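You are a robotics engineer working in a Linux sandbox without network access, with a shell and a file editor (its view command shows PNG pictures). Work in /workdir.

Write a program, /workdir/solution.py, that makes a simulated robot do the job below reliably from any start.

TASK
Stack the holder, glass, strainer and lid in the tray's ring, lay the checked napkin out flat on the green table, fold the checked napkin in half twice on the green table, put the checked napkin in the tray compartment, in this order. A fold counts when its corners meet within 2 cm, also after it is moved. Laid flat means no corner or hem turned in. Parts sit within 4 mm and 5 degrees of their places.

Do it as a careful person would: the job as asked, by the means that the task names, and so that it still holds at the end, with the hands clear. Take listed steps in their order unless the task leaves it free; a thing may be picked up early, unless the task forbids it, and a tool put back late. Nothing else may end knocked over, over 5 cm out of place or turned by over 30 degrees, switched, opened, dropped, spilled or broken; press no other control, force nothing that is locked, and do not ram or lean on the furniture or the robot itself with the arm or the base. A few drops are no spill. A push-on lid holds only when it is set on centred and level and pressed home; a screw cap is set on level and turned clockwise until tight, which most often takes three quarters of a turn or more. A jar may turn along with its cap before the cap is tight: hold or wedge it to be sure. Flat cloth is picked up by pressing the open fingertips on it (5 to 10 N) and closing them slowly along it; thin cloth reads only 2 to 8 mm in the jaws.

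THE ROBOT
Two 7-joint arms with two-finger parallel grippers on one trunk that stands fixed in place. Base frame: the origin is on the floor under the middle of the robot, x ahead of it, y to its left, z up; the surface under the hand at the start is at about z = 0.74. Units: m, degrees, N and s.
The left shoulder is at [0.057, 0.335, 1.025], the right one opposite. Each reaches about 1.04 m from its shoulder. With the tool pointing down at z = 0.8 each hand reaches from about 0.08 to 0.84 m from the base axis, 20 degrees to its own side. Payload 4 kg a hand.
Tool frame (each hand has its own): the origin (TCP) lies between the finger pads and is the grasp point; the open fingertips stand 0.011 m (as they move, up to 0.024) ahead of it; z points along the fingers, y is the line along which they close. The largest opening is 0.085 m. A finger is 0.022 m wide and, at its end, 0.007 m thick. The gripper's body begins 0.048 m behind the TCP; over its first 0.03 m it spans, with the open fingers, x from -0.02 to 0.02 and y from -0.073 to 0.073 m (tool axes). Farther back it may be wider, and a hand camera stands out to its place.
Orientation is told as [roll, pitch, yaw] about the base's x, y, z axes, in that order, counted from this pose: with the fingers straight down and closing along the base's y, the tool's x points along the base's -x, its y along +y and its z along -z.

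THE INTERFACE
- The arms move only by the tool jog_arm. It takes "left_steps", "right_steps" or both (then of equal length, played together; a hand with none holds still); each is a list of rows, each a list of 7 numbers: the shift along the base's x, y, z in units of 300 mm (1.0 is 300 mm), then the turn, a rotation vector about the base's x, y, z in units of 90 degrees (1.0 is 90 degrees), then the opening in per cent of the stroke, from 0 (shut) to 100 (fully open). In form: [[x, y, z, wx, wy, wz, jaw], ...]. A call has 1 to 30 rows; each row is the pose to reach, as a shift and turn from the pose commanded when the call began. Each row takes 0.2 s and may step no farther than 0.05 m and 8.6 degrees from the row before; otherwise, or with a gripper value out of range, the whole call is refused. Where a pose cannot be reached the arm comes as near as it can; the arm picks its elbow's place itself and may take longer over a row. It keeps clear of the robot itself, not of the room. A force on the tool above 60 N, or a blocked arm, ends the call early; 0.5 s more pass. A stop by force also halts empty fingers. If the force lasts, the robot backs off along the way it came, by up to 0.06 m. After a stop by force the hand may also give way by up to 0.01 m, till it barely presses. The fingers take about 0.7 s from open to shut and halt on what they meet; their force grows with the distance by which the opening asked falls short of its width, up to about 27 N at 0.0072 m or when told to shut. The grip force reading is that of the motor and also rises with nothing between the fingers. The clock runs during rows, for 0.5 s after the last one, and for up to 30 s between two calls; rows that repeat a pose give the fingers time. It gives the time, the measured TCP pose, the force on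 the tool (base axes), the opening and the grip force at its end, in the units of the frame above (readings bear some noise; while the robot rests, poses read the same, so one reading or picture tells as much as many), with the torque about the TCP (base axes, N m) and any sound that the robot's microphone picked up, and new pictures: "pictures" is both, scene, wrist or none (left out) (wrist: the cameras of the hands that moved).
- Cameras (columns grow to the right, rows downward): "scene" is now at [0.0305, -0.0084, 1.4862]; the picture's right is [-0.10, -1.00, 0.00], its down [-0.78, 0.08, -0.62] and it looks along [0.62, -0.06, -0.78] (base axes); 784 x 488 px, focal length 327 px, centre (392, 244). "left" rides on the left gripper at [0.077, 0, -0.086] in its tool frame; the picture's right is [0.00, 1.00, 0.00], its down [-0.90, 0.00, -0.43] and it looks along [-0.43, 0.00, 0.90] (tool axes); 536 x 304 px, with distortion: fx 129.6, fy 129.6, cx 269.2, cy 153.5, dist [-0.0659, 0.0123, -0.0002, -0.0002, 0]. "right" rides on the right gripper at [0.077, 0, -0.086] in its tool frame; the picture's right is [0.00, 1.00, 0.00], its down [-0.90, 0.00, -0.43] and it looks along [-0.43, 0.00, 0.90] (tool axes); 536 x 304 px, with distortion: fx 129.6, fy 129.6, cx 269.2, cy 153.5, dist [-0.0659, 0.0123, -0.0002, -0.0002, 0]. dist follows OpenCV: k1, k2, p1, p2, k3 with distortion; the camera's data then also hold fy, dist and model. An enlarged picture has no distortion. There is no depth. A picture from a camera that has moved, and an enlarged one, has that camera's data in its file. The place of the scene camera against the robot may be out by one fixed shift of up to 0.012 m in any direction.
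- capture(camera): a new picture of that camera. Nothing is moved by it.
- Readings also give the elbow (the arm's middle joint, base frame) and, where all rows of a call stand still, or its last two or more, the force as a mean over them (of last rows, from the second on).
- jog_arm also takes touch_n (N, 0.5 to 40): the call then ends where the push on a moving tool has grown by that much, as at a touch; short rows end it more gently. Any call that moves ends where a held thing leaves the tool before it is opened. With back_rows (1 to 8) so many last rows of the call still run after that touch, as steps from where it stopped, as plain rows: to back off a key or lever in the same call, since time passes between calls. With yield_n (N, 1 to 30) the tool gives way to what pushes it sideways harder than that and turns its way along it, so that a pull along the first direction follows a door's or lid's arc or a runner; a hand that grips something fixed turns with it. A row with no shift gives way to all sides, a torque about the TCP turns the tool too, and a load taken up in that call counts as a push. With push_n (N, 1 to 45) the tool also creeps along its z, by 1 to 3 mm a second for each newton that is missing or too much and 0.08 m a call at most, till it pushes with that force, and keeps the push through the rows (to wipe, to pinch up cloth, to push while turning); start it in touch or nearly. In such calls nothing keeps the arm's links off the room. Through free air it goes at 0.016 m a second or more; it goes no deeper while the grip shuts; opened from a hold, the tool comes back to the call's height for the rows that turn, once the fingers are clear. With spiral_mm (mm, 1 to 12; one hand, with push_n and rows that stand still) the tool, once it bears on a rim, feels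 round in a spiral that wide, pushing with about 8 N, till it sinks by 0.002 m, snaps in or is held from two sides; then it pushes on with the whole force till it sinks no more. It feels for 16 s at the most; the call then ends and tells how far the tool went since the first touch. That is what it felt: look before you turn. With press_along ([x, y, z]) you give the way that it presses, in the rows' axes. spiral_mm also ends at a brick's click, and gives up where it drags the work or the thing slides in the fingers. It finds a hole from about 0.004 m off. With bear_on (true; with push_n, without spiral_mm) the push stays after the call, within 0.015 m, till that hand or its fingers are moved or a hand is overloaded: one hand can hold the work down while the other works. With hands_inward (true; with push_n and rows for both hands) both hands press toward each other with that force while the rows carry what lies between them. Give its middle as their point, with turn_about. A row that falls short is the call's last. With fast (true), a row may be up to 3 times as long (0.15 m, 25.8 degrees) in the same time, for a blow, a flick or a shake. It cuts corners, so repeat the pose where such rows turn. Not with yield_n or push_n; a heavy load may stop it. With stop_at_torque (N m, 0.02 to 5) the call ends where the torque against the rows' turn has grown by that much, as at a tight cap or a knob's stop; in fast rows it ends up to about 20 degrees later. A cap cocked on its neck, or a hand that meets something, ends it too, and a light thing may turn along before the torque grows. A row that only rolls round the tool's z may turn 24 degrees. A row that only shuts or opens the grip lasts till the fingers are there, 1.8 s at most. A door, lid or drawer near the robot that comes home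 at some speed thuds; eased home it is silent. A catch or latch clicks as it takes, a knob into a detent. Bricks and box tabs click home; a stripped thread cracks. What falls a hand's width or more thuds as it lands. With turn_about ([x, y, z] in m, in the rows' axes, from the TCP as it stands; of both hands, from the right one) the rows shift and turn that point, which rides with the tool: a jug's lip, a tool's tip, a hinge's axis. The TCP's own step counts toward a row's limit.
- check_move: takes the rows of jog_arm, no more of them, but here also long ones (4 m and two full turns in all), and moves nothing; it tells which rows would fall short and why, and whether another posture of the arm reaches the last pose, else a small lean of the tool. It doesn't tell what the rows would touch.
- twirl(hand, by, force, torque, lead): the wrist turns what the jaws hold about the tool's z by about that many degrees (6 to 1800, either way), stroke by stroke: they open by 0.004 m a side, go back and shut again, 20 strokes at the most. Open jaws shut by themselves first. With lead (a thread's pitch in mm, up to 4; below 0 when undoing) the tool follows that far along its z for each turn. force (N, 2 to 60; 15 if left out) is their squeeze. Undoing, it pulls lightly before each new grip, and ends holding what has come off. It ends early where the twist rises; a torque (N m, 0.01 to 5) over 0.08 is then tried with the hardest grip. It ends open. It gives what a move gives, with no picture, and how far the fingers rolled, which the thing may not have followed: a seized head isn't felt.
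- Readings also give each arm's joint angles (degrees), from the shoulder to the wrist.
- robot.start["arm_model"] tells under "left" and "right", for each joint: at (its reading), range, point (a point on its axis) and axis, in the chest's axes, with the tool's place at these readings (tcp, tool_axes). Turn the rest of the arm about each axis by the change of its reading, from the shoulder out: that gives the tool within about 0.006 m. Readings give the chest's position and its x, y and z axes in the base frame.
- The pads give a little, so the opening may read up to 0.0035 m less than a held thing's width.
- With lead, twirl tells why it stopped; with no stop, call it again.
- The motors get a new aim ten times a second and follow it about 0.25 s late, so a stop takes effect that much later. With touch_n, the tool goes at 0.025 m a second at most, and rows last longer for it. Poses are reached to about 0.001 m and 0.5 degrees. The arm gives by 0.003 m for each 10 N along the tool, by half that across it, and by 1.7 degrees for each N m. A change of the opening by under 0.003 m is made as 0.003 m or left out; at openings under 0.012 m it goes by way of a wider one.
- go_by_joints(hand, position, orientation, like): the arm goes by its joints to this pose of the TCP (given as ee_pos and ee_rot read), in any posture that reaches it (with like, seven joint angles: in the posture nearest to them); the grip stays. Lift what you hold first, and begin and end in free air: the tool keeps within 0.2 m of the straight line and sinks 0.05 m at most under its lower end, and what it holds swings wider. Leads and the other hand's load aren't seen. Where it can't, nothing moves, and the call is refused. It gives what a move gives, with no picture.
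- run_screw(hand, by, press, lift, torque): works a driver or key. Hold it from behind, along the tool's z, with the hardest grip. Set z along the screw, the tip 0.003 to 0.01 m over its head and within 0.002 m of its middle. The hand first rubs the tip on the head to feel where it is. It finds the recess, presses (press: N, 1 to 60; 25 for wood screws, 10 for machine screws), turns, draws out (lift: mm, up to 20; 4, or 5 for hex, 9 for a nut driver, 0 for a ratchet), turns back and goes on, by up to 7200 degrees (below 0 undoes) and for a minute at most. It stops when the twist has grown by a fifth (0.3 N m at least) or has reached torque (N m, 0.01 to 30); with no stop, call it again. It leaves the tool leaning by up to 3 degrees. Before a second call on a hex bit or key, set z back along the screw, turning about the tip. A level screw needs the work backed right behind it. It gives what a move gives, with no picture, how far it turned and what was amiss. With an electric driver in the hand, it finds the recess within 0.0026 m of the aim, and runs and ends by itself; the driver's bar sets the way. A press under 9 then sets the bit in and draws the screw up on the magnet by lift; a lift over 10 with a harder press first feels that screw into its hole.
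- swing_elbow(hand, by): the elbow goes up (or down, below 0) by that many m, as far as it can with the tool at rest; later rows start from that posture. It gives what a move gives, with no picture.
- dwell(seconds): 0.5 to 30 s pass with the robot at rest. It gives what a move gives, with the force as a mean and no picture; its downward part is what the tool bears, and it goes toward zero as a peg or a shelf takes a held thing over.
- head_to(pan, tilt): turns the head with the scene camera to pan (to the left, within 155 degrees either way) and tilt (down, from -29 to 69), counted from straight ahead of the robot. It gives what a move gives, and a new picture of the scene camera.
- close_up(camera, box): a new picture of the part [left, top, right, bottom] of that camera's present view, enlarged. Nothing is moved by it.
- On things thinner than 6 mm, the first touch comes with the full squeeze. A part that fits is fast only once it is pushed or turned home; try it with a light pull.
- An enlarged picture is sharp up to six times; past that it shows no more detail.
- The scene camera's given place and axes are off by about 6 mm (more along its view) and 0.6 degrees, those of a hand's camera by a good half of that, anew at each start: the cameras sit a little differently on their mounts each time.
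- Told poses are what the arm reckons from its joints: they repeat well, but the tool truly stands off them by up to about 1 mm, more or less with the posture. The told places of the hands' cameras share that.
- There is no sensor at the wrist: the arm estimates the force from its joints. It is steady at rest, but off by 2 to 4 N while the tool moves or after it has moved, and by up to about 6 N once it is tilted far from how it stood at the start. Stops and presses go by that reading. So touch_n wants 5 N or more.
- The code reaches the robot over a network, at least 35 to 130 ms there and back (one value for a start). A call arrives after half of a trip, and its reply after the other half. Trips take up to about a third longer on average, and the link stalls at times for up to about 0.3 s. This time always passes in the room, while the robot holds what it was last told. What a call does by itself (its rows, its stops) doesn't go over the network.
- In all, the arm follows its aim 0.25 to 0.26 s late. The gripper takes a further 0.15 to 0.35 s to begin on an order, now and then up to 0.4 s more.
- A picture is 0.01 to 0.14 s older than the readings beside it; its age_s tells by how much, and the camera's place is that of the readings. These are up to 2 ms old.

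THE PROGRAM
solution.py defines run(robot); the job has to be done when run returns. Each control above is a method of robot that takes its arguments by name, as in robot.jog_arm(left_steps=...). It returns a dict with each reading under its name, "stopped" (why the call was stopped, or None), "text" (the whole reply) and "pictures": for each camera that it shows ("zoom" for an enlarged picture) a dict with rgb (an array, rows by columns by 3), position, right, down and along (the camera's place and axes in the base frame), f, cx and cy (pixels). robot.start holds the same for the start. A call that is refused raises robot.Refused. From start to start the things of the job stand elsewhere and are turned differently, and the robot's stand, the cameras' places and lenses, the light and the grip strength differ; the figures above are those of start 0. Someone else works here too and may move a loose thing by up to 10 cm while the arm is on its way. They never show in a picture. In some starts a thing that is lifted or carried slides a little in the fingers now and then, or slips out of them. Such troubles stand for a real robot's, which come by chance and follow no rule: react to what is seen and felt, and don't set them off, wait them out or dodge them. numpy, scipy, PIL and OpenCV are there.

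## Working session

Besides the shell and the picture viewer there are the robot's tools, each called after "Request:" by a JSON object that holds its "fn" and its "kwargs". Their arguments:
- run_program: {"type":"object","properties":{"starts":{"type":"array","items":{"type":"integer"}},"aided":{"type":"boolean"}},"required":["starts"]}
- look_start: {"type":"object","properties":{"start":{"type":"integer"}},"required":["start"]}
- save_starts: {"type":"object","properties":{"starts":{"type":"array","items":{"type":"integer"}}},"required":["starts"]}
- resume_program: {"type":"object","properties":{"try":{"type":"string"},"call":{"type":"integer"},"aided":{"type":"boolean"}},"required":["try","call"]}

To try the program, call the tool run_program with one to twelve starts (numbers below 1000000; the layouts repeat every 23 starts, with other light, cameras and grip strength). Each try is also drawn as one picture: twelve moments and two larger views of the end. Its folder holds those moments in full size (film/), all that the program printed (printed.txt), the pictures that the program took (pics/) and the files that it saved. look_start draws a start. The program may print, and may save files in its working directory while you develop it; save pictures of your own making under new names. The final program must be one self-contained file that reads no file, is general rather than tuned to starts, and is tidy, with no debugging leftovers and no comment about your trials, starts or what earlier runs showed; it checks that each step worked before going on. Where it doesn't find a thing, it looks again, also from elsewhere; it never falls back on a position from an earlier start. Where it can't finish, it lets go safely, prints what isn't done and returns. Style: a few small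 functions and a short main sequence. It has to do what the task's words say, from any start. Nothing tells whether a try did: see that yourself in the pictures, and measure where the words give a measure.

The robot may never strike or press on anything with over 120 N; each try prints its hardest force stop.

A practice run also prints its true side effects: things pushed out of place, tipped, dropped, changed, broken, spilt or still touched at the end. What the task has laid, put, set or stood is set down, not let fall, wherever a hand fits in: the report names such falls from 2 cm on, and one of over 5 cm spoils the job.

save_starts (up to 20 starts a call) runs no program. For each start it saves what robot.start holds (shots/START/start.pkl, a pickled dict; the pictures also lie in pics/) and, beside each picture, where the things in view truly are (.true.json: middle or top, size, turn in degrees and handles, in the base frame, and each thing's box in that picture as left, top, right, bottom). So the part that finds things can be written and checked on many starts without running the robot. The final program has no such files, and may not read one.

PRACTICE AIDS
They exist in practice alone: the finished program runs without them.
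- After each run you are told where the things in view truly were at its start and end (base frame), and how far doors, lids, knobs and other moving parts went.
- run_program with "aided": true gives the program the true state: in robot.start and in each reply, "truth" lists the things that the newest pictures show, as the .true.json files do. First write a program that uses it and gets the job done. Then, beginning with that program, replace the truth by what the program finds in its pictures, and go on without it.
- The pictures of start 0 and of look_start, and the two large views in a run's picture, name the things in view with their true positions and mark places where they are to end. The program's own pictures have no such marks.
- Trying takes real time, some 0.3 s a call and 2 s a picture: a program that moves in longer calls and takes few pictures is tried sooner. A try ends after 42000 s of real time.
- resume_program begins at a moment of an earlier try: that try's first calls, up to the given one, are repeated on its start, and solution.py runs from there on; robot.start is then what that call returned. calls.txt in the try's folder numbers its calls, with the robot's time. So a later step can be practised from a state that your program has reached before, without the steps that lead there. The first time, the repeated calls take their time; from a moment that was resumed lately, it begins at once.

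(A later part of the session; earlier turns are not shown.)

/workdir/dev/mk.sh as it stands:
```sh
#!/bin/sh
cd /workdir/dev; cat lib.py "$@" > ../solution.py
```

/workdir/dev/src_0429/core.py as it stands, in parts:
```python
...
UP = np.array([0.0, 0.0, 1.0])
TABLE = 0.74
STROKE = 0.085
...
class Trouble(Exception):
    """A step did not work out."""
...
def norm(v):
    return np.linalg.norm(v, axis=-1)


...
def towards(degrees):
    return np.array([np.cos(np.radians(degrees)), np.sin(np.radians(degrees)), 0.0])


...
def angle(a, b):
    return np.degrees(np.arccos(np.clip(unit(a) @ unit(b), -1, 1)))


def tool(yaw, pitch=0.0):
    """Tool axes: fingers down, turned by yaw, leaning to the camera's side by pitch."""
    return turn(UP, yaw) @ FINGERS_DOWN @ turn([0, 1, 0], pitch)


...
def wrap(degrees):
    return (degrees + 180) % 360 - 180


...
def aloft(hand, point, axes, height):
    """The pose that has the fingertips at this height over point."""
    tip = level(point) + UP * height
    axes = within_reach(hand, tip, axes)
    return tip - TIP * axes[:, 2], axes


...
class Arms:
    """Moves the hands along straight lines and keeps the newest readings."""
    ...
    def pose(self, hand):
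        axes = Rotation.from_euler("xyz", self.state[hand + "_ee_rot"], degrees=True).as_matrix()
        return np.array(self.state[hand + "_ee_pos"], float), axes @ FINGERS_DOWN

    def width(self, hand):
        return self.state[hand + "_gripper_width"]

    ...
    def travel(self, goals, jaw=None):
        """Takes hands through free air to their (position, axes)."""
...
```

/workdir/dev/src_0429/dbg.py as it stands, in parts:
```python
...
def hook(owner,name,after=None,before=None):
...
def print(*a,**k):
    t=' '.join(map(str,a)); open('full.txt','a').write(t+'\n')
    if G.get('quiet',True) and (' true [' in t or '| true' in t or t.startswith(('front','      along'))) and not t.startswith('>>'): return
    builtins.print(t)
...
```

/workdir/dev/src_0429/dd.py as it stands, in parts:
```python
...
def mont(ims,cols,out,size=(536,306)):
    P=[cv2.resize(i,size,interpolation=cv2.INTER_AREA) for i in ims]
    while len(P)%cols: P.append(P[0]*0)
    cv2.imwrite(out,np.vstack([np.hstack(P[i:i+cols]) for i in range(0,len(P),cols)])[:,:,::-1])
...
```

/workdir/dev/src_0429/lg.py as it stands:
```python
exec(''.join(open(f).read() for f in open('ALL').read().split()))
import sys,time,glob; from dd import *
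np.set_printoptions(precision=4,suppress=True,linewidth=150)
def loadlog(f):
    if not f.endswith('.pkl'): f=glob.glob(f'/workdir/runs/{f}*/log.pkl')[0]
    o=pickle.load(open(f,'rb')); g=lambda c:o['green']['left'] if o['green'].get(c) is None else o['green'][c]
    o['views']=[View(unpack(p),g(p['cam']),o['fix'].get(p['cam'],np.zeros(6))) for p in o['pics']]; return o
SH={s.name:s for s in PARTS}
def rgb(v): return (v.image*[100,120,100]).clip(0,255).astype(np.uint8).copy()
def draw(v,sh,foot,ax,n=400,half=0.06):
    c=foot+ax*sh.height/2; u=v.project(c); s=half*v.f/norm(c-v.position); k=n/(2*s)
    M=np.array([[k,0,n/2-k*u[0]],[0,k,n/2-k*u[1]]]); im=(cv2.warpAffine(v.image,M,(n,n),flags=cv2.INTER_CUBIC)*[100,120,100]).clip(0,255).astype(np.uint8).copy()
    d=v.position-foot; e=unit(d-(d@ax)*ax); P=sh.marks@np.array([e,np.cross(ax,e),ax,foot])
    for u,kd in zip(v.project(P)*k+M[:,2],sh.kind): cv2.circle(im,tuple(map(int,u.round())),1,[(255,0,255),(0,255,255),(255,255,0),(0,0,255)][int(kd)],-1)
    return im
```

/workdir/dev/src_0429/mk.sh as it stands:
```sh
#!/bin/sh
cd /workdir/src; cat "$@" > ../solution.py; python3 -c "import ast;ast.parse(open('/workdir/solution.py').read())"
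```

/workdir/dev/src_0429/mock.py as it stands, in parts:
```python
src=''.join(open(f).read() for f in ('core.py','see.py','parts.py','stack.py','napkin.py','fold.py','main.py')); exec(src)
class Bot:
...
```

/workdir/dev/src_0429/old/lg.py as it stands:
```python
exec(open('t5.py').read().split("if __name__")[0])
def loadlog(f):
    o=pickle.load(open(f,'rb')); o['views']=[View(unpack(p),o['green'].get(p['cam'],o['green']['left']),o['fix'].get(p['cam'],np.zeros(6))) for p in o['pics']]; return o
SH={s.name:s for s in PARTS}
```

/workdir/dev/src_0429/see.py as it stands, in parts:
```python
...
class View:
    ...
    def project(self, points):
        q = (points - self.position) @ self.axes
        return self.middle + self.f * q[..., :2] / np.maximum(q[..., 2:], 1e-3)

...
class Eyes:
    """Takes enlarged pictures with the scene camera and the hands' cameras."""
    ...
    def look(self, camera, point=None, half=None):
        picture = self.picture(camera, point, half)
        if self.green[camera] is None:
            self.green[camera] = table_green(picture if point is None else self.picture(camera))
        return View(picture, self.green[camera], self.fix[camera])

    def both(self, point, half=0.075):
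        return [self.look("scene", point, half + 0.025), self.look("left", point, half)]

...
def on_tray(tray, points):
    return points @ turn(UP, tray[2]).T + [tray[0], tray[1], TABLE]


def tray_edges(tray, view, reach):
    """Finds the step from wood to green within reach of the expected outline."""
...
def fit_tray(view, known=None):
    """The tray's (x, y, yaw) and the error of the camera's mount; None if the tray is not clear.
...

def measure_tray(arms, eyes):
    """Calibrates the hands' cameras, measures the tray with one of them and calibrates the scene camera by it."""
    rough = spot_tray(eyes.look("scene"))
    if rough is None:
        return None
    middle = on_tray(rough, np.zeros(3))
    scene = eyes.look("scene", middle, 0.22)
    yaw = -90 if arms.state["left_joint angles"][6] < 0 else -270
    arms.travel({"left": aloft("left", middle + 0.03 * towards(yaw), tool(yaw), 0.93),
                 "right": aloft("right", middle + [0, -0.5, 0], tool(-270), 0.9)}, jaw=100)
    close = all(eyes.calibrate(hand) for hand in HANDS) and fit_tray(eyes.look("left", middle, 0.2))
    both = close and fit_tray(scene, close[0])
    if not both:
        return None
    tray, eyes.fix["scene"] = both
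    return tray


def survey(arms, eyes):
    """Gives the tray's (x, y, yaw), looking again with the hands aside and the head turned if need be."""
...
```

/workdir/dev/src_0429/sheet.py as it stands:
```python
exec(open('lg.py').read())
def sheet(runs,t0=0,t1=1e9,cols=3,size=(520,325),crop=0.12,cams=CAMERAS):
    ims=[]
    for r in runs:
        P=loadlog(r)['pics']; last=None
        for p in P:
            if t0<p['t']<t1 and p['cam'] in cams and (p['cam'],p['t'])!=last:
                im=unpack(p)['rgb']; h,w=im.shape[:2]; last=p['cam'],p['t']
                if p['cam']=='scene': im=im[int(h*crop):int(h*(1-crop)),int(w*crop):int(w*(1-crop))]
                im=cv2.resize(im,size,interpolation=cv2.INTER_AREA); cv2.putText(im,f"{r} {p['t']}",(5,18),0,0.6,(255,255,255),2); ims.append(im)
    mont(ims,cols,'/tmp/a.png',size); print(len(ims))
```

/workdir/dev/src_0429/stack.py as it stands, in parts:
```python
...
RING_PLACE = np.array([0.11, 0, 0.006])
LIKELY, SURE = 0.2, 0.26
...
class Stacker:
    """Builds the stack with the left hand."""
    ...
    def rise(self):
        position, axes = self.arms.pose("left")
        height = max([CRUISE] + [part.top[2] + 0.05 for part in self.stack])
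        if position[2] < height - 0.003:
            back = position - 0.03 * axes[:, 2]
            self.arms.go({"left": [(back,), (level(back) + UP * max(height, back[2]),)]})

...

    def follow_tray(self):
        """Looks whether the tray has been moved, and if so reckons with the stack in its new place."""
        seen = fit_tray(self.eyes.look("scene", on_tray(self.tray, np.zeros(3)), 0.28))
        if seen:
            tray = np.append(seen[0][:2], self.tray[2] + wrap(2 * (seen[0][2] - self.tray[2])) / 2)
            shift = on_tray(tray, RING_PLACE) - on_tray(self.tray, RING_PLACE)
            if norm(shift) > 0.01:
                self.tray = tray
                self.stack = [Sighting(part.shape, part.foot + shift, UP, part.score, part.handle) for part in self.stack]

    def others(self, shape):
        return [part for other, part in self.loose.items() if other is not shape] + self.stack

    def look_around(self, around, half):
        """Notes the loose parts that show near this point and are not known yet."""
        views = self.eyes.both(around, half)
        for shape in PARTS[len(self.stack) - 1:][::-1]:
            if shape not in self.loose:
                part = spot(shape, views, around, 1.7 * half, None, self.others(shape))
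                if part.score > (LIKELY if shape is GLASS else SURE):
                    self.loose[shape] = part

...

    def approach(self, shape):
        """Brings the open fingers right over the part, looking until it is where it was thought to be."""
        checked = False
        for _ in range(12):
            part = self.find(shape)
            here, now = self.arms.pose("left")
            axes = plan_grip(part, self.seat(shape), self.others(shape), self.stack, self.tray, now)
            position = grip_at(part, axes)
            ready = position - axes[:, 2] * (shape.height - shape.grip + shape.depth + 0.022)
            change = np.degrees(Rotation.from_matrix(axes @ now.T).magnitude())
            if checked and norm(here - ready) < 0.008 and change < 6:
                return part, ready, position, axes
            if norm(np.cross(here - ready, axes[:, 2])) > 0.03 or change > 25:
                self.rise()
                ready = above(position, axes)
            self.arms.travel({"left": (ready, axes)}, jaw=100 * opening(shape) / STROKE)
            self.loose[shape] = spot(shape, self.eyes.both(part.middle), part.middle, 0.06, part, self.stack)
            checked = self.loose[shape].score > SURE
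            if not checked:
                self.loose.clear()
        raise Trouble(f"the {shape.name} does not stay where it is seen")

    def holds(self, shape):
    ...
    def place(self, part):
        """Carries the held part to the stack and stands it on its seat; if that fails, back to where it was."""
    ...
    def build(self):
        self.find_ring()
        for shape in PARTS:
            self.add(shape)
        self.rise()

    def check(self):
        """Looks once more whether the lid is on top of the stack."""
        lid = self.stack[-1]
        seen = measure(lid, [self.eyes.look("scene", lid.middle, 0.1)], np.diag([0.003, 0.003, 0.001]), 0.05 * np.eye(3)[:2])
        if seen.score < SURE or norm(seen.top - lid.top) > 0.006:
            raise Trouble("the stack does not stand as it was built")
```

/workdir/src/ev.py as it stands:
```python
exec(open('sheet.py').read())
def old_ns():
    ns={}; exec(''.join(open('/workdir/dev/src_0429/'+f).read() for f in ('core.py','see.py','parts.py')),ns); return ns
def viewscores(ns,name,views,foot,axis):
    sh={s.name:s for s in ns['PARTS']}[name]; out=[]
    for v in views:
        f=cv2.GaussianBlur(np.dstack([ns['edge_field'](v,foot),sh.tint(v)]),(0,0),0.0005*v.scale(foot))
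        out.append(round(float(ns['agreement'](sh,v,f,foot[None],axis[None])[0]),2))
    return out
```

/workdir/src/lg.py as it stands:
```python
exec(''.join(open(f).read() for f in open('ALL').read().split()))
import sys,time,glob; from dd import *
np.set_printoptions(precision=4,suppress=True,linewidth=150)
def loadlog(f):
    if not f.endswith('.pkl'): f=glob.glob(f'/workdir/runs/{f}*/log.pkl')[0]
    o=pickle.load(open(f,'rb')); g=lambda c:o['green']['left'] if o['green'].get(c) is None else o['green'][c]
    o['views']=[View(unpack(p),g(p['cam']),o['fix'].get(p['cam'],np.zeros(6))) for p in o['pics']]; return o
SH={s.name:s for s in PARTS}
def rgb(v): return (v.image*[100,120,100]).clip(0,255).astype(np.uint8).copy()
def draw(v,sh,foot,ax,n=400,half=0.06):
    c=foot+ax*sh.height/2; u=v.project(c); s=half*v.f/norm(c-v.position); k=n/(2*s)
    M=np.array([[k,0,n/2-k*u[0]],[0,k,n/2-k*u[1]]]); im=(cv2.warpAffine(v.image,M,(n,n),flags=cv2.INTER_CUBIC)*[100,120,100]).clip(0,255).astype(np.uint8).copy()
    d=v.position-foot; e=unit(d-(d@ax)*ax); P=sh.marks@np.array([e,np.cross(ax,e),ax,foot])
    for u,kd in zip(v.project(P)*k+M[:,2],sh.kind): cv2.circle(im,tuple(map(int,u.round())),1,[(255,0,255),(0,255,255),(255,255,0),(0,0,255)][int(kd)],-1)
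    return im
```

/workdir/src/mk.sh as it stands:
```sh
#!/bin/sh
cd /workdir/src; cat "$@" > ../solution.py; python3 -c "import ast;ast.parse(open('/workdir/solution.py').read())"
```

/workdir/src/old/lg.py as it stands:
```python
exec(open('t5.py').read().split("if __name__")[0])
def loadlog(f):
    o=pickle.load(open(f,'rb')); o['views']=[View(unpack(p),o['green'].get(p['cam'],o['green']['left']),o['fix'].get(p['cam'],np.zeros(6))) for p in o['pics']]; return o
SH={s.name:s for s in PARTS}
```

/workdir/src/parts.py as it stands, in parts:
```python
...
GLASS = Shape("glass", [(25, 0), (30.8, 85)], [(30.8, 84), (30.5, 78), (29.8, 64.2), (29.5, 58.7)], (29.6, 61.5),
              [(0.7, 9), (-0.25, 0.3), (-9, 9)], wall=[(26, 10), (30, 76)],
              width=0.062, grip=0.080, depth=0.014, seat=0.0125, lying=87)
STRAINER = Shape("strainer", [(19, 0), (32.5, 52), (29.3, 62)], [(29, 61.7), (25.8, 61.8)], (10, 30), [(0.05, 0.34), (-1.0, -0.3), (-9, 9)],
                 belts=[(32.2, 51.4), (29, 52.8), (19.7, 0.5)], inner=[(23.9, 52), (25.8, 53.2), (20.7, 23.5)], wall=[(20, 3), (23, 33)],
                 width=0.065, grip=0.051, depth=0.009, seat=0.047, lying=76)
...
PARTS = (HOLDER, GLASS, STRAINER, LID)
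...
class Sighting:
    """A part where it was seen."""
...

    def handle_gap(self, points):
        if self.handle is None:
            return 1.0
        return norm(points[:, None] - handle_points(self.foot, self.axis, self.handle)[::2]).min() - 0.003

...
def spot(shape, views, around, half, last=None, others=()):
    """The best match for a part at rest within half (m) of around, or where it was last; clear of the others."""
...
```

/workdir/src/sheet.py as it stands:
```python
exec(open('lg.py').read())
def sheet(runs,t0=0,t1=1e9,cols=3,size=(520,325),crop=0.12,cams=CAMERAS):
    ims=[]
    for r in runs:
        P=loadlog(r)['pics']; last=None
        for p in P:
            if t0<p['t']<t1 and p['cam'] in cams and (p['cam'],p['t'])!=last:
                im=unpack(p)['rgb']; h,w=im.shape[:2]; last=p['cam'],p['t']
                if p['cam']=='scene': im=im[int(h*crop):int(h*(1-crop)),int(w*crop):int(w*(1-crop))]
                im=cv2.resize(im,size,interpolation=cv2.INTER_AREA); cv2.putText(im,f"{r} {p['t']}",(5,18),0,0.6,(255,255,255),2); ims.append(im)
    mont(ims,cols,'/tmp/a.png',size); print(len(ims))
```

```bash
cd /workdir/src; python3 - <<'EOF'
s=open('parts.py').read()
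s=s.replace(" wall=[(20, 3), (23, 33)],","")
s=s.replace('''    def handle_gap(self, points):''','''    def near(self, other):
        return norm(self.middle - other.middle) < 0.003 and angle(self.axis, other.axis) < 6

    def handle_gap(self, points):''')
open('parts.py','w').write(s)

s=open('see.py').read()
s=s.replace('''def measure_tray(arms, eyes):''','''def tray_support(tray, view):
    """How many points of the tray's outline show where they should."""
    points, pixels, normals = tray_edges(tray, view, 0.004)
    return (np.abs(((view.project(on_tray(tray, points)) - pixels) * normals).sum(1)) < 1.5).sum()


def tray_now(eyes, tray):
    """The tray's (x, y, yaw) if it shows clearly better in a new place nearby, else the known one."""
    view = eyes.look("scene", on_tray(tray, np.zeros(3)), 0.28)
    seen = fit_tray(view)
    if seen:
        change = np.append(seen[0][:2] - tray[:2], wrap(2 * (seen[0][2] - tray[2])) / 2)
        if norm(change[:2]) < 0.13 and abs(change[2]) < 35 and tray_support(tray + change, view) > tray_support(tray, view) + 30:
            return tray + change
    return tray


def measure_tray(arms, eyes):''')
open('see.py','w').write(s)

s=open('stack.py').read()
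a=s.index('    def follow_tray'); b=s.index('    def others')
s=s[:a]+'''    def follow_tray(self):
        """Looks whether the tray has been moved, and if so reckons with the stack in its new place."""
        tray = tray_now(self.eyes, self.tray)
        shift = on_tray(tray, RING_PLACE) - on_tray(self.tray, RING_PLACE)
        if norm(shift) > 0.006:
            self.tray = tray
            self.stack = [Sighting(part.shape, part.foot + shift, UP, part.score, part.handle) for part in self.stack]

'''+s[b:]
a=s.index('    def look_around'); b=s.index('    def approach')
s=s[:a]+'''    def score(self, shape):
        return self.loose[shape].score if shape in self.loose else 0

    def look_around(self, around, half):
        """Notes the loose parts that show near this point and are not known for sure yet."""
        views = self.eyes.both(around, half)
        for shape in PARTS[len(self.stack) - 1:][::-1]:
            if self.score(shape) < SURE:
                part = spot(shape, views, around, 1.7 * half, None, [other for other in self.others(shape) if other.score > SURE])
                if part.score > max(LIKELY, self.score(shape)):
                    self.loose[shape] = part

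    def find(self, shape):
        """Looks beside the tray, then farther round and over it, until the part is seen for sure or best."""
        for offset in [(0.02, 0.23), (0, 0.4), (0.18, 0.23), (-0.12, 0.23), (0.02, 0), (0, -0.23)]:
            if self.score(shape) > SURE:
                break
            around = np.array([self.tray[0] + offset[0], self.tray[1] + offset[1], TABLE + 0.04])
            self.rise()
            self.arms.travel({"left": aloft("left", around + 0.03 * towards(-270), tool(-270), 0.96)})
            self.look_around(around, 0.17)
        if shape not in self.loose:
            raise Trouble(f"the {shape.name} is not to be seen")

'''+s[b:]
s=s.replace('''            part = self.find(shape)
            here, now = self.arms.pose("left")
''','''            if not checked:
                self.find(shape)
            part, (here, now) = self.loose[shape], self.arms.pose("left")
''')
s=s.replace('''            self.loose[shape] = spot(shape, self.eyes.both(part.middle), part.middle, 0.06, part, self.stack)
            checked = self.loose[shape].score > SURE
''','''            seen = self.loose[shape] = spot(shape, self.eyes.both(part.middle), part.middle, 0.06, part, self.stack)
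            checked = seen.score > SURE or seen.score > 0.8 * LIKELY and seen.near(part)
''')
open('stack.py','w').write(s)
EOF
cat > xd.py <<'EOF'
DROPS={'holder':1,'glass':2,'strainer':3,'lid':3}
def dev(robot):
    rng=np.random.default_rng(int(1e4*robot.start['left_ee_pos'][0]+1e4*robot.start['right_ee_pos'][2]))
    class R:
        def __getattr__(s,k): return getattr(robot,k)
        def jog_arm(s,**kw):
            if G.get('drop') is None: return robot.jog_arm(**kw)
            rows=kw['left_steps']
            if G['drop']>=len(rows): G['drop']-=len(rows); return robot.jog_arm(**kw)
            k=G['drop']; G['drop']=None; jaw=min(100,100*(G['arms'].width('left')+0.006)/STROKE)
            rows=rows[:k]+[r[:6]+[jaw] for r in (rows+rows[-1:]*3)[k:k+3]]
            r=dict(robot.jog_arm(left_steps=rows)); r['stopped']='the held thing left the tool'; print(now(),'DROP at',r['left_ee_pos']); return r
    def arm(s,part):
        if DROPS[part.shape.name]>0: DROPS[part.shape.name]-=1; G['drop']=int(rng.integers(0,{'holder':5,'glass':6,'strainer':8,'lid':9}[part.shape.name]))
    hook(Stacker,'place',before=arm); hook(Stacker,'line_up',before=lambda *a:G.update(drop=None))
    r=R(); arms=Arms(r); eyes=Eyes(r,arms); st=Stacker(arms,eyes,survey(arms,eyes)); G['quiet']=True
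    st.build(); st.check()
EOF
python3 - <<'EOF'
exec(open('/workdir/src/ev.py').read().replace("open('sheet.py')","open('/workdir/src/sheet.py')")) if False else None
EOF
cd /workdir/src; python3 - <<'EOF'
exec(open('ev.py').read())
for run in ('062_start48','062_start108'):
    o=loadlog(run); t=o['truth0']['tea tray']['centre']; tray=np.array([t[0],t[1],0.0])
    for p,v in zip(o['pics'],o['views']):
        if p['cam']=='scene' and p['box'][2]-p['box'][0]>250 and p['t']>20:
            f=fit_tray(v); tr=f[0] if f else None
            print(p['t'],tr,tray_support(tray,v),f and tray_support(tr,v),tray_support(tray+[0.03,0,0],v),tray_support(tray+[0,0.03,0],v))
EOF
```

```text
34.5 [0.6304 0.0457 0.0768] 160 160 76 74
46.6 [0.6304 0.0459 0.0626] 148 147 76 62
59.6 [0.6305 0.0457 0.0647] 153 153 76 66
72.8 [0.6305 0.0458 0.0698] 151 152 78 65
84.4 [0.6304 0.0457 0.0653] 151 152 78 64
89.0 [0.6305 0.0458 0.0557] 151 152 78 64
101.3 None 102 None 38 66
120.7 None 102 None 38 65
140.7 None 101 None 38 65
159.2 None 102 None 38 65
181.4 None 102 None 38 65
200.1 None 102 None 38 65
218.5 None 102 None 38 65
238.5 None 101 None 38 65
257.6 None 101 None 38 65
275.8 None 102 None 38 65
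294.5 None 102 None 38 65
35.3 [0.58   0.1955 0.049 ] 160 160 78 74
47.5 [0.5801 0.1955 0.0515] 144 144 75 57
63.2 [0.5801 0.1956 0.0585] 154 154 78 67
86.5 [0.58   0.1956 0.0506] 125 125 68 49
100.8 [0.58   0.1956 0.0425] 151 150 80 66
116.5 [0.58   0.1956 0.0462] 148 147 78 62
126.9 [0.58   0.1956 0.064 ] 148 147 78 62
132.2 [0.58   0.1956 0.0593] 142 141 71 62
142.4 [  0.2413   0.1873 -89.9902] 106 57 46 49
```

```bash
cd /workdir/src; ./mk.sh $(cat ALL) dbg.py xd.py
```

```text
(no output)
```

Request:
{"fn": "run_program", "kwargs": {"starts": [115,116], "aided": true}}

```text
start 115: the program ran to its end; ended at 112 s after 96 calls; force stops 0; side effects: none; picture: runs/063_start115/film.png
truly, at the start (base frame, m): glass holder middle [0.759, 0.194, 0.779], turned 115.0 degrees; tea glass middle [0.621, 0.229, 0.795], turned 45.0 degrees; tea strainer middle [0.531, 0.211, 0.783], turned -92.0 degrees; strainer lid middle [0.412, 0.24, 0.763], turned -164.0 degrees; checked napkin middle [0.632, -0.328, 0.751], its own corners [[0.587, -0.175, 0.741], [0.435, -0.311, 0.741], [0.694, -0.449, 0.741], [0.83, -0.337, 0.741]], 57% lying open; green table top [0.715, -0.09, 0.74], turned -90.0 degrees; tray compartment top [0.528, -0.005, 0.746], turned -90.0 degrees; narrow board middle [0.586, 0.209, 0.746], turned -92.0 degrees; tea tray middle [0.58, -0.005, 0.75], turned -90.0 degrees
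truly, at the end (base frame, m): glass holder middle [0.685, 0.008, 0.775], turned 107.0 degrees; tea glass middle [0.712, 0.074, 0.783], turned 93.0 degrees; tea strainer middle [0.531, 0.211, 0.783], turned -92.0 degrees; strainer lid middle [0.412, 0.24, 0.763], turned -164.0 degrees; checked napkin middle [0.632, -0.328, 0.751], its own corners [[0.587, -0.175, 0.741], [0.435, -0.311, 0.741], [0.694, -0.449, 0.741], [0.83, -0.337, 0.741]], 57% lying open; green table top [0.715, -0.09, 0.74], turned -90.0 degrees; tray compartment top [0.528, -0.005, 0.746], turned -90.0 degrees; tea tray middle [0.58, -0.005, 0.75], turned -90.0 degrees; narrow board middle [0.586, 0.209, 0.746], turned -92.0 degrees
8.9 tray [ 0.5808 -0.0036 -0.2014] {'scene': [-2.0, -1.6, -6.4, 1.1, 13.6, 1.8], 'left': [-0.3, -1.6, -7.3, 0.1, 1.1, 5.8], 'right': [3.2, 1.6, 6.9, -0.1, 2.7, -0.7]} [0.58, -0.005, 0.75]
34.2 picked left p=[0.7661, 0.1839, 0.7888] r=[5.5, 6.4, 161.5] F=[0.8, -1.7, 1.0] w=0.0649 g=37.7
35.7 DROP at [0.7195, 0.0719, 0.8285]
40.8 seated holder False real 160
57.4 picked left p=[0.7428, 0.1409, 0.7952] r=[3.9, 22.8, 115.8] F=[2.0, -2.0, 2.1] w=0.0645 g=38.6
66.1 lowered left p=[0.6899, -0.0028, 0.7849] r=[0.0, 14.7, 101.8] F=[0.1, -1.6, 1.9] w=0.0645 g=38.6
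68.3 seated holder True real 258
81.6 picked left p=[0.621, 0.2304, 0.8362] r=[0.0, 15.9, 131.9] F=[-0.8, -1.5, -0.2] w=0.0615 g=38.3
83.9 DROP at [0.6556, 0.1133, 0.9185]
88.1 seated glass False real 332
104.4 picked left p=[0.6386, 0.0916, 0.812] r=[-15.7, -25.2, 109.5] F=[0.5, -2.4, 3.6] w=0.0611 g=38.7
105.9 DROP at [0.6594, 0.0521, 0.8926]
110.3 seated glass False real 421
TROUBLE there is no way to take hold of the glass
real 420.7780783176422

start 116: the program ran to its end; ended at 145 s after 108 calls; force stops 0; side effects: none; picture: runs/063_start116/film.png
truly, at the start (base frame, m): glass holder middle [0.712, 0.372, 0.774], turned 6.0 degrees; tea glass middle [0.578, 0.415, 0.795], turned -13.0 degrees; tea strainer middle [0.47, 0.384, 0.783], turned -90.0 degrees; strainer lid middle [0.389, 0.403, 0.766], turned 74.0 degrees; checked napkin middle [0.562, -0.107, 0.751], its own corners [[0.485, 0.031, 0.741], [0.366, -0.135, 0.741], [0.649, -0.214, 0.741], [0.757, -0.072, 0.741]], 57% lying open; green table top [0.665, 0.11, 0.74], turned -90.0 degrees; tray compartment top [0.478, 0.195, 0.746], turned -90.0 degrees; narrow board middle [0.525, 0.384, 0.746], turned -90.0 degrees; tea tray middle [0.53, 0.195, 0.75], turned -90.0 degrees
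truly, at the end (base frame, m): glass holder middle [0.65, 0.188, 0.775], turned -35.0 degrees; tea glass middle [0.672, 0.269, 0.784], turned -38.0 degrees; tea strainer middle [0.47, 0.384, 0.783], turned -90.0 degrees; strainer lid middle [0.389, 0.403, 0.766], turned 74.0 degrees; checked napkin middle [0.562, -0.107, 0.751], its own corners [[0.485, 0.031, 0.741], [0.366, -0.135, 0.741], [0.649, -0.214, 0.741], [0.757, -0.072, 0.741]], 57% lying open; green table top [0.665, 0.11, 0.74], turned -90.0 degrees; tray compartment top [0.478, 0.195, 0.746], turned -90.0 degrees; tea tray middle [0.53, 0.195, 0.75], turned -90.0 degrees; narrow board middle [0.525, 0.384, 0.746], turned -90.0 degrees
truly, parts that move: work kitchen light switch turns from 0 (shut) to 14 (open) degrees: 14 at the start, 14 to 14 on the way, 14 at the end; shoe brush drawer slides from 0 (shut) to 192 (open) mm: 0 at the start, 0 to 0 on the way, 0 at the end
8.9 tray [ 0.5298  0.1954 -0.0147] {'scene': [-6.6, -6.7, -4.0, 1.7, -7.6, 12.1], 'left': [-0.2, 2.9, 1.1, -1.1, -1.2, -6.0], 'right': [1.5, -5.2, 1.5, 4.5, -0.3, 0.1]} [0.53, 0.195, 0.75]
36.9 picked left p=[0.7019, 0.3703, 0.7894] r=[-8.7, -2.4, -161.5] F=[-1.7, -1.1, 0.6] w=0.0639 g=25.1
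36.9 DROP at [0.7026, 0.3699, 0.8386]
41.0 seated holder False real 150
52.6 picked left p=[0.7042, 0.3717, 0.7885] r=[-10.2, 1.3, -151.9] F=[-1.4, 0.4, 1.1] w=0.0648 g=24.9
62.3 lowered left p=[0.6376, 0.1955, 0.785] r=[-0.3, 19.8, 166.6] F=[-1.9, 0.4, 0.6] w=0.0648 g=25.3
64.7 seated holder True real 230
78.1 picked left p=[0.5767, 0.4155, 0.8361] r=[-0.1, 15.7, 166.5] F=[-1.3, 0.2, -0.2] w=0.06 g=24.9
79.8 DROP at [0.6388, 0.1949, 0.8986]
84.0 seated glass False real 306
TROUBLE there is no way to take hold of the glass
real 513.0671379566193
```

```bash
cd /workdir/runs; grep -h -E "spot|DROP|measure" 063_start115/full.txt | cut -c1-150; echo; grep -h -E "spot|DROP|measure" 063_start116/full.txt | cut -c1-150 | tail -32; cd ../src; python3 - <<'EOF'
exec(open('sheet.py').read())
ims=[]
for r in ('063_start115','063_start116'):
    o=loadlog(r); N=[n for n in o['notes'] if n['name']=='glass']
    for n in N[-3:]:
        for v in o['views'][n['n']-2:n['n']]: ims.append(draw(v,GLASS,n['foot'],n['axis'],n=330,half=0.09))
mont(ims,4,'/tmp/a.png',(330,330))
EOF
```

```text
12.9 measure ring mid [ 0.6901 -0.004   0.749 ] tilt 0.0 sc 0.69  off [-0.7 -0.1 -0. ] | true ([0.58, -0.005, 0.75], 0, -90.0)
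17.0 spot lid mid [0.4126 0.2415 0.7623] tilt 28.5 sc 0.42   | true ([0.412, 0.24, 0.763], 28, -164.0)
17.0 spot strainer mid [0.531  0.2123 0.7832] tilt 0.0 sc 0.46   | true ([0.531, 0.211, 0.783], 0, -92.0)
17.0 spot glass mid [0.6237 0.2307 0.7934] tilt 0.1 sc 0.41   | true ([0.621, 0.229, 0.795], 0, 45.0)
17.0 spot holder mid [0.7616 0.1827 0.7751] tilt 20.1 sc 0.43 h 118  | true ([0.759, 0.194, 0.779], 19, 115.0)
24.8 spot holder mid [0.7626 0.1833 0.7741] tilt 19.6 sc 0.52 h 116  | true ([0.759, 0.194, 0.779], 19, 115.0)
27.4 spot holder mid [0.7631 0.1833 0.7736] tilt 19.2 sc 0.53 h 116  | true ([0.759, 0.194, 0.779], 19, 115.0)
35.7 DROP at [0.7195, 0.0719, 0.8285]
40.8 measure holder mid [ 0.69   -0.0039  0.7693] tilt 0.9 sc 0.20 h -144 off [-0.4 -0.1 -0.9] | true ([0.736, 0.15, 0.783], 9, 118.0)
40.8 spot holder mid [0.7442 0.1385 0.7799] tilt 8.6 sc 0.46 h 120  | true ([0.736, 0.15, 0.783], 9, 118.0)
47.4 spot holder mid [0.7426 0.1384 0.7816] tilt 8.2 sc 0.53 h 120  | true ([0.736, 0.15, 0.783], 9, 118.0)
50.1 spot holder mid [0.7429 0.1376 0.7813] tilt 8.8 sc 0.49 h 120  | true ([0.736, 0.15, 0.783], 9, 118.0)
61.3 measure holder mid [ 0.6908 -0.0035  0.7932] tilt 1.9 sc 0.42 h 108 off [ 0.6  1.3 -1. ] | true ([0.687, 0.009, 0.798], 0, 106.0)
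68.3 measure holder mid [ 0.6898 -0.0041  0.7708] tilt 3.4 sc 0.52 h 105 off [ 0.1 -1.5  0.6] | true ([0.686, 0.009, 0.775], 0, 106.0)
73.0 spot glass mid [0.622  0.2297 0.7951] tilt 0.4 sc 0.56   | true ([0.621, 0.229, 0.795], 0, 45.0)
75.3 spot glass mid [0.6222 0.2296 0.795 ] tilt 0.7 sc 0.54   | true ([0.621, 0.229, 0.795], 0, 45.0)
83.9 DROP at [0.6556, 0.1133, 0.9185]
88.1 spot glass mid [0.6416 0.121  0.7871] tilt 48.4 sc 0.25   | true ([0.637, 0.124, 0.787], 53, 38.0)
92.3 spot glass mid [0.6361 0.1241 0.7881] tilt 52.2 sc 0.31   | true ([0.637, 0.124, 0.787], 53, 38.0)
95.7 spot glass mid [0.6375 0.1244 0.7873] tilt 53.3 sc 0.47   | true ([0.637, 0.124, 0.787], 53, 38.0)
98.1 spot glass mid [0.6385 0.1238 0.7853] tilt 52.2 sc 0.45   | true ([0.637, 0.124, 0.787], 53, 38.0)
105.9 DROP at [0.6594, 0.0521, 0.8926]
110.3 measure glass mid [ 0.6873 -0.0081  0.7967] tilt 1.5 sc 0.16  off [-3.6 -4.7 -4.3] | true ([0.712, 0.074, 0.783], 74, 93.0)
110.3 spot glass mid [0.7133 0.0741 0.7841] tilt 74.6 sc 0.34   | true ([0.712, 0.074, 0.783], 74, 93.0)

13.7 measure ring mid [0.6393 0.195  0.749 ] tilt 0.1 sc 0.72  off [-0.5 -0.3 -0. ] | true ([0.53, 0.195, 0.75], 0, -90.0)
18.0 spot lid mid [0.3888 0.4043 0.7649] tilt 0.5 sc 0.53   | true ([0.389, 0.403, 0.766], 0, 74.0)
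18.0 spot strainer mid [0.4699 0.3849 0.7824] tilt 0.0 sc 0.44   | true ([0.47, 0.384, 0.783], 0, -90.0)
18.0 spot glass mid [0.5779 0.4156 0.7957] tilt 0.3 sc 0.47   | true ([0.578, 0.415, 0.795], 0, -13.0)
18.0 spot holder mid [0.698  0.371  0.7748] tilt 24.5 sc 0.46 h 7  | true ([0.712, 0.372, 0.774], 23, 6.0)
27.3 spot holder mid [0.6978 0.3705 0.7754] tilt 23.6 sc 0.53 h 3  | true ([0.712, 0.372, 0.774], 23, 6.0)
30.1 spot holder mid [0.6978 0.3704 0.7753] tilt 23.7 sc 0.56 h 3  | true ([0.712, 0.372, 0.774], 23, 6.0)
36.9 DROP at [0.7026, 0.3699, 0.8386]
41.0 spot holder mid [0.7004 0.3732 0.7742] tilt 21.4 sc 0.50 h 6  | true ([0.715, 0.374, 0.773], 21, 9.0)
45.3 spot holder mid [0.7003 0.3722 0.7741] tilt 21.2 sc 0.56 h 6  | true ([0.715, 0.374, 0.773], 21, 9.0)
57.5 measure holder mid [0.6402 0.1952 0.7941] tilt 0.4 sc 0.39 h -36 off [ 1.   0.2 -0.1] | true ([0.651, 0.188, 0.799], 1, -35.0)
64.7 measure holder mid [0.6397 0.1954 0.7709] tilt 2.4 sc 0.53 h -36 off [1.3 0.1 0.7] | true ([0.65, 0.188, 0.775], 0, -35.0)
69.1 spot glass mid [0.5786 0.4161 0.7943] tilt 0.5 sc 0.56   | true ([0.578, 0.416, 0.795], 0, -13.0)
71.3 spot glass mid [0.5785 0.4158 0.7952] tilt 0.9 sc 0.55   | true ([0.578, 0.416, 0.795], 0, -13.0)
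79.8 DROP at [0.6388, 0.1949, 0.8986]
84.0 measure glass mid [0.642  0.1947 0.7959] tilt 2.2 sc 0.19  off [ 3.6 -1.7 -5. ] | true ([0.672, 0.269, 0.784], 72, -38.0)
84.0 spot glass mid [0.6696 0.2672 0.7883] tilt 30.7 sc 0.22   | true ([0.672, 0.269, 0.784], 72, -38.0)
91.0 spot glass mid [0.6728 0.2687 0.7845] tilt 72.8 sc 0.22   | true ([0.672, 0.269, 0.784], 72, -38.0)
94.6 spot glass mid [0.5293 0.5951 0.8225] tilt 0.0 sc 0.00   | true ([0.672, 0.269, 0.784], 72, -38.0)
97.7 spot glass mid [0.6793 0.2716 0.778 ] tilt 73.0 sc 0.19   | true ([0.672, 0.269, 0.784], 72, -38.0)
101.1 spot glass mid [0.4093 0.4251 0.8225] tilt 0.0 sc 0.00   | true ([0.672, 0.269, 0.784], 72, -38.0)
104.2 spot glass mid [0.6827 0.2729 0.7752] tilt 73.2 sc 0.24   | true ([0.672, 0.269, 0.784], 72, -38.0)
108.2 spot glass mid [ 0.4849 -0.1248  0.7719] tilt 93.0 sc 0.27   | true ([0.672, 0.269, 0.784], 72, -38.0)
118.2 spot glass mid [ 0.4605 -0.0761  0.7815] tilt 84.6 sc 0.18   | true ([0.672, 0.269, 0.784], 72, -38.0)
127.2 spot lid mid [0.3887 0.4044 0.7649] tilt 0.0 sc 0.53   | true ([0.389, 0.403, 0.766], 0, 74.0)
127.2 spot strainer mid [0.4699 0.3849 0.7824] tilt 0.1 sc 0.44   | true ([0.47, 0.384, 0.783], 0, -90.0)
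127.2 spot glass mid [0.6819 0.2725 0.7753] tilt 73.4 sc 0.18   | true ([0.672, 0.269, 0.784], 72, -38.0)
133.8 spot glass mid [0.5293 0.5951 0.8225] tilt 0.0 sc 0.00   | true ([0.672, 0.269, 0.784], 72, -38.0)
136.8 spot glass mid [0.6801 0.272  0.7772] tilt 73.2 sc 0.18   | true ([0.672, 0.269, 0.784], 72, -38.0)
141.2 spot glass mid [0.4093 0.4251 0.8225] tilt 0.0 sc 0.00   | true ([0.672, 0.269, 0.784], 72, -38.0)
144.4 spot glass mid [0.6733 0.2694 0.7836] tilt 72.0 sc 0.28   | true ([0.672, 0.269, 0.784], 72, -38.0)Traceback (most recent call last):
  File "<stdin>", line 6, in <module>
  File "<string>", line 14, in draw
IndexError: list index out of range
```

```bash
cd /workdir/src; sed -i 's/\[(255,0,255),(0,255,255),(255,255,0),(0,0,255)\]/[(255,0,255),(255,0,255),(0,255,255),(255,255,0),(0,0,255)]/' lg.py; python3 - <<'EOF'
exec(open('sheet.py').read())
ims=[]
for r,ks in (('063_start115',(-7,-3,-1)),('063_start116',(-13,-12,-1))):
    o=loadlog(r); N=[n for n in o['notes'] if n['name']=='glass']
    for k in ks:
        n=N[k]
        for v in o['views'][n['n']-2:n['n']]: ims.append(draw(v,GLASS,n['foot'],n['axis'],n=330,half=0.09))
mont(ims,4,'/tmp/a.png',(330,330))
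EOF
```

```text
(no output)
```

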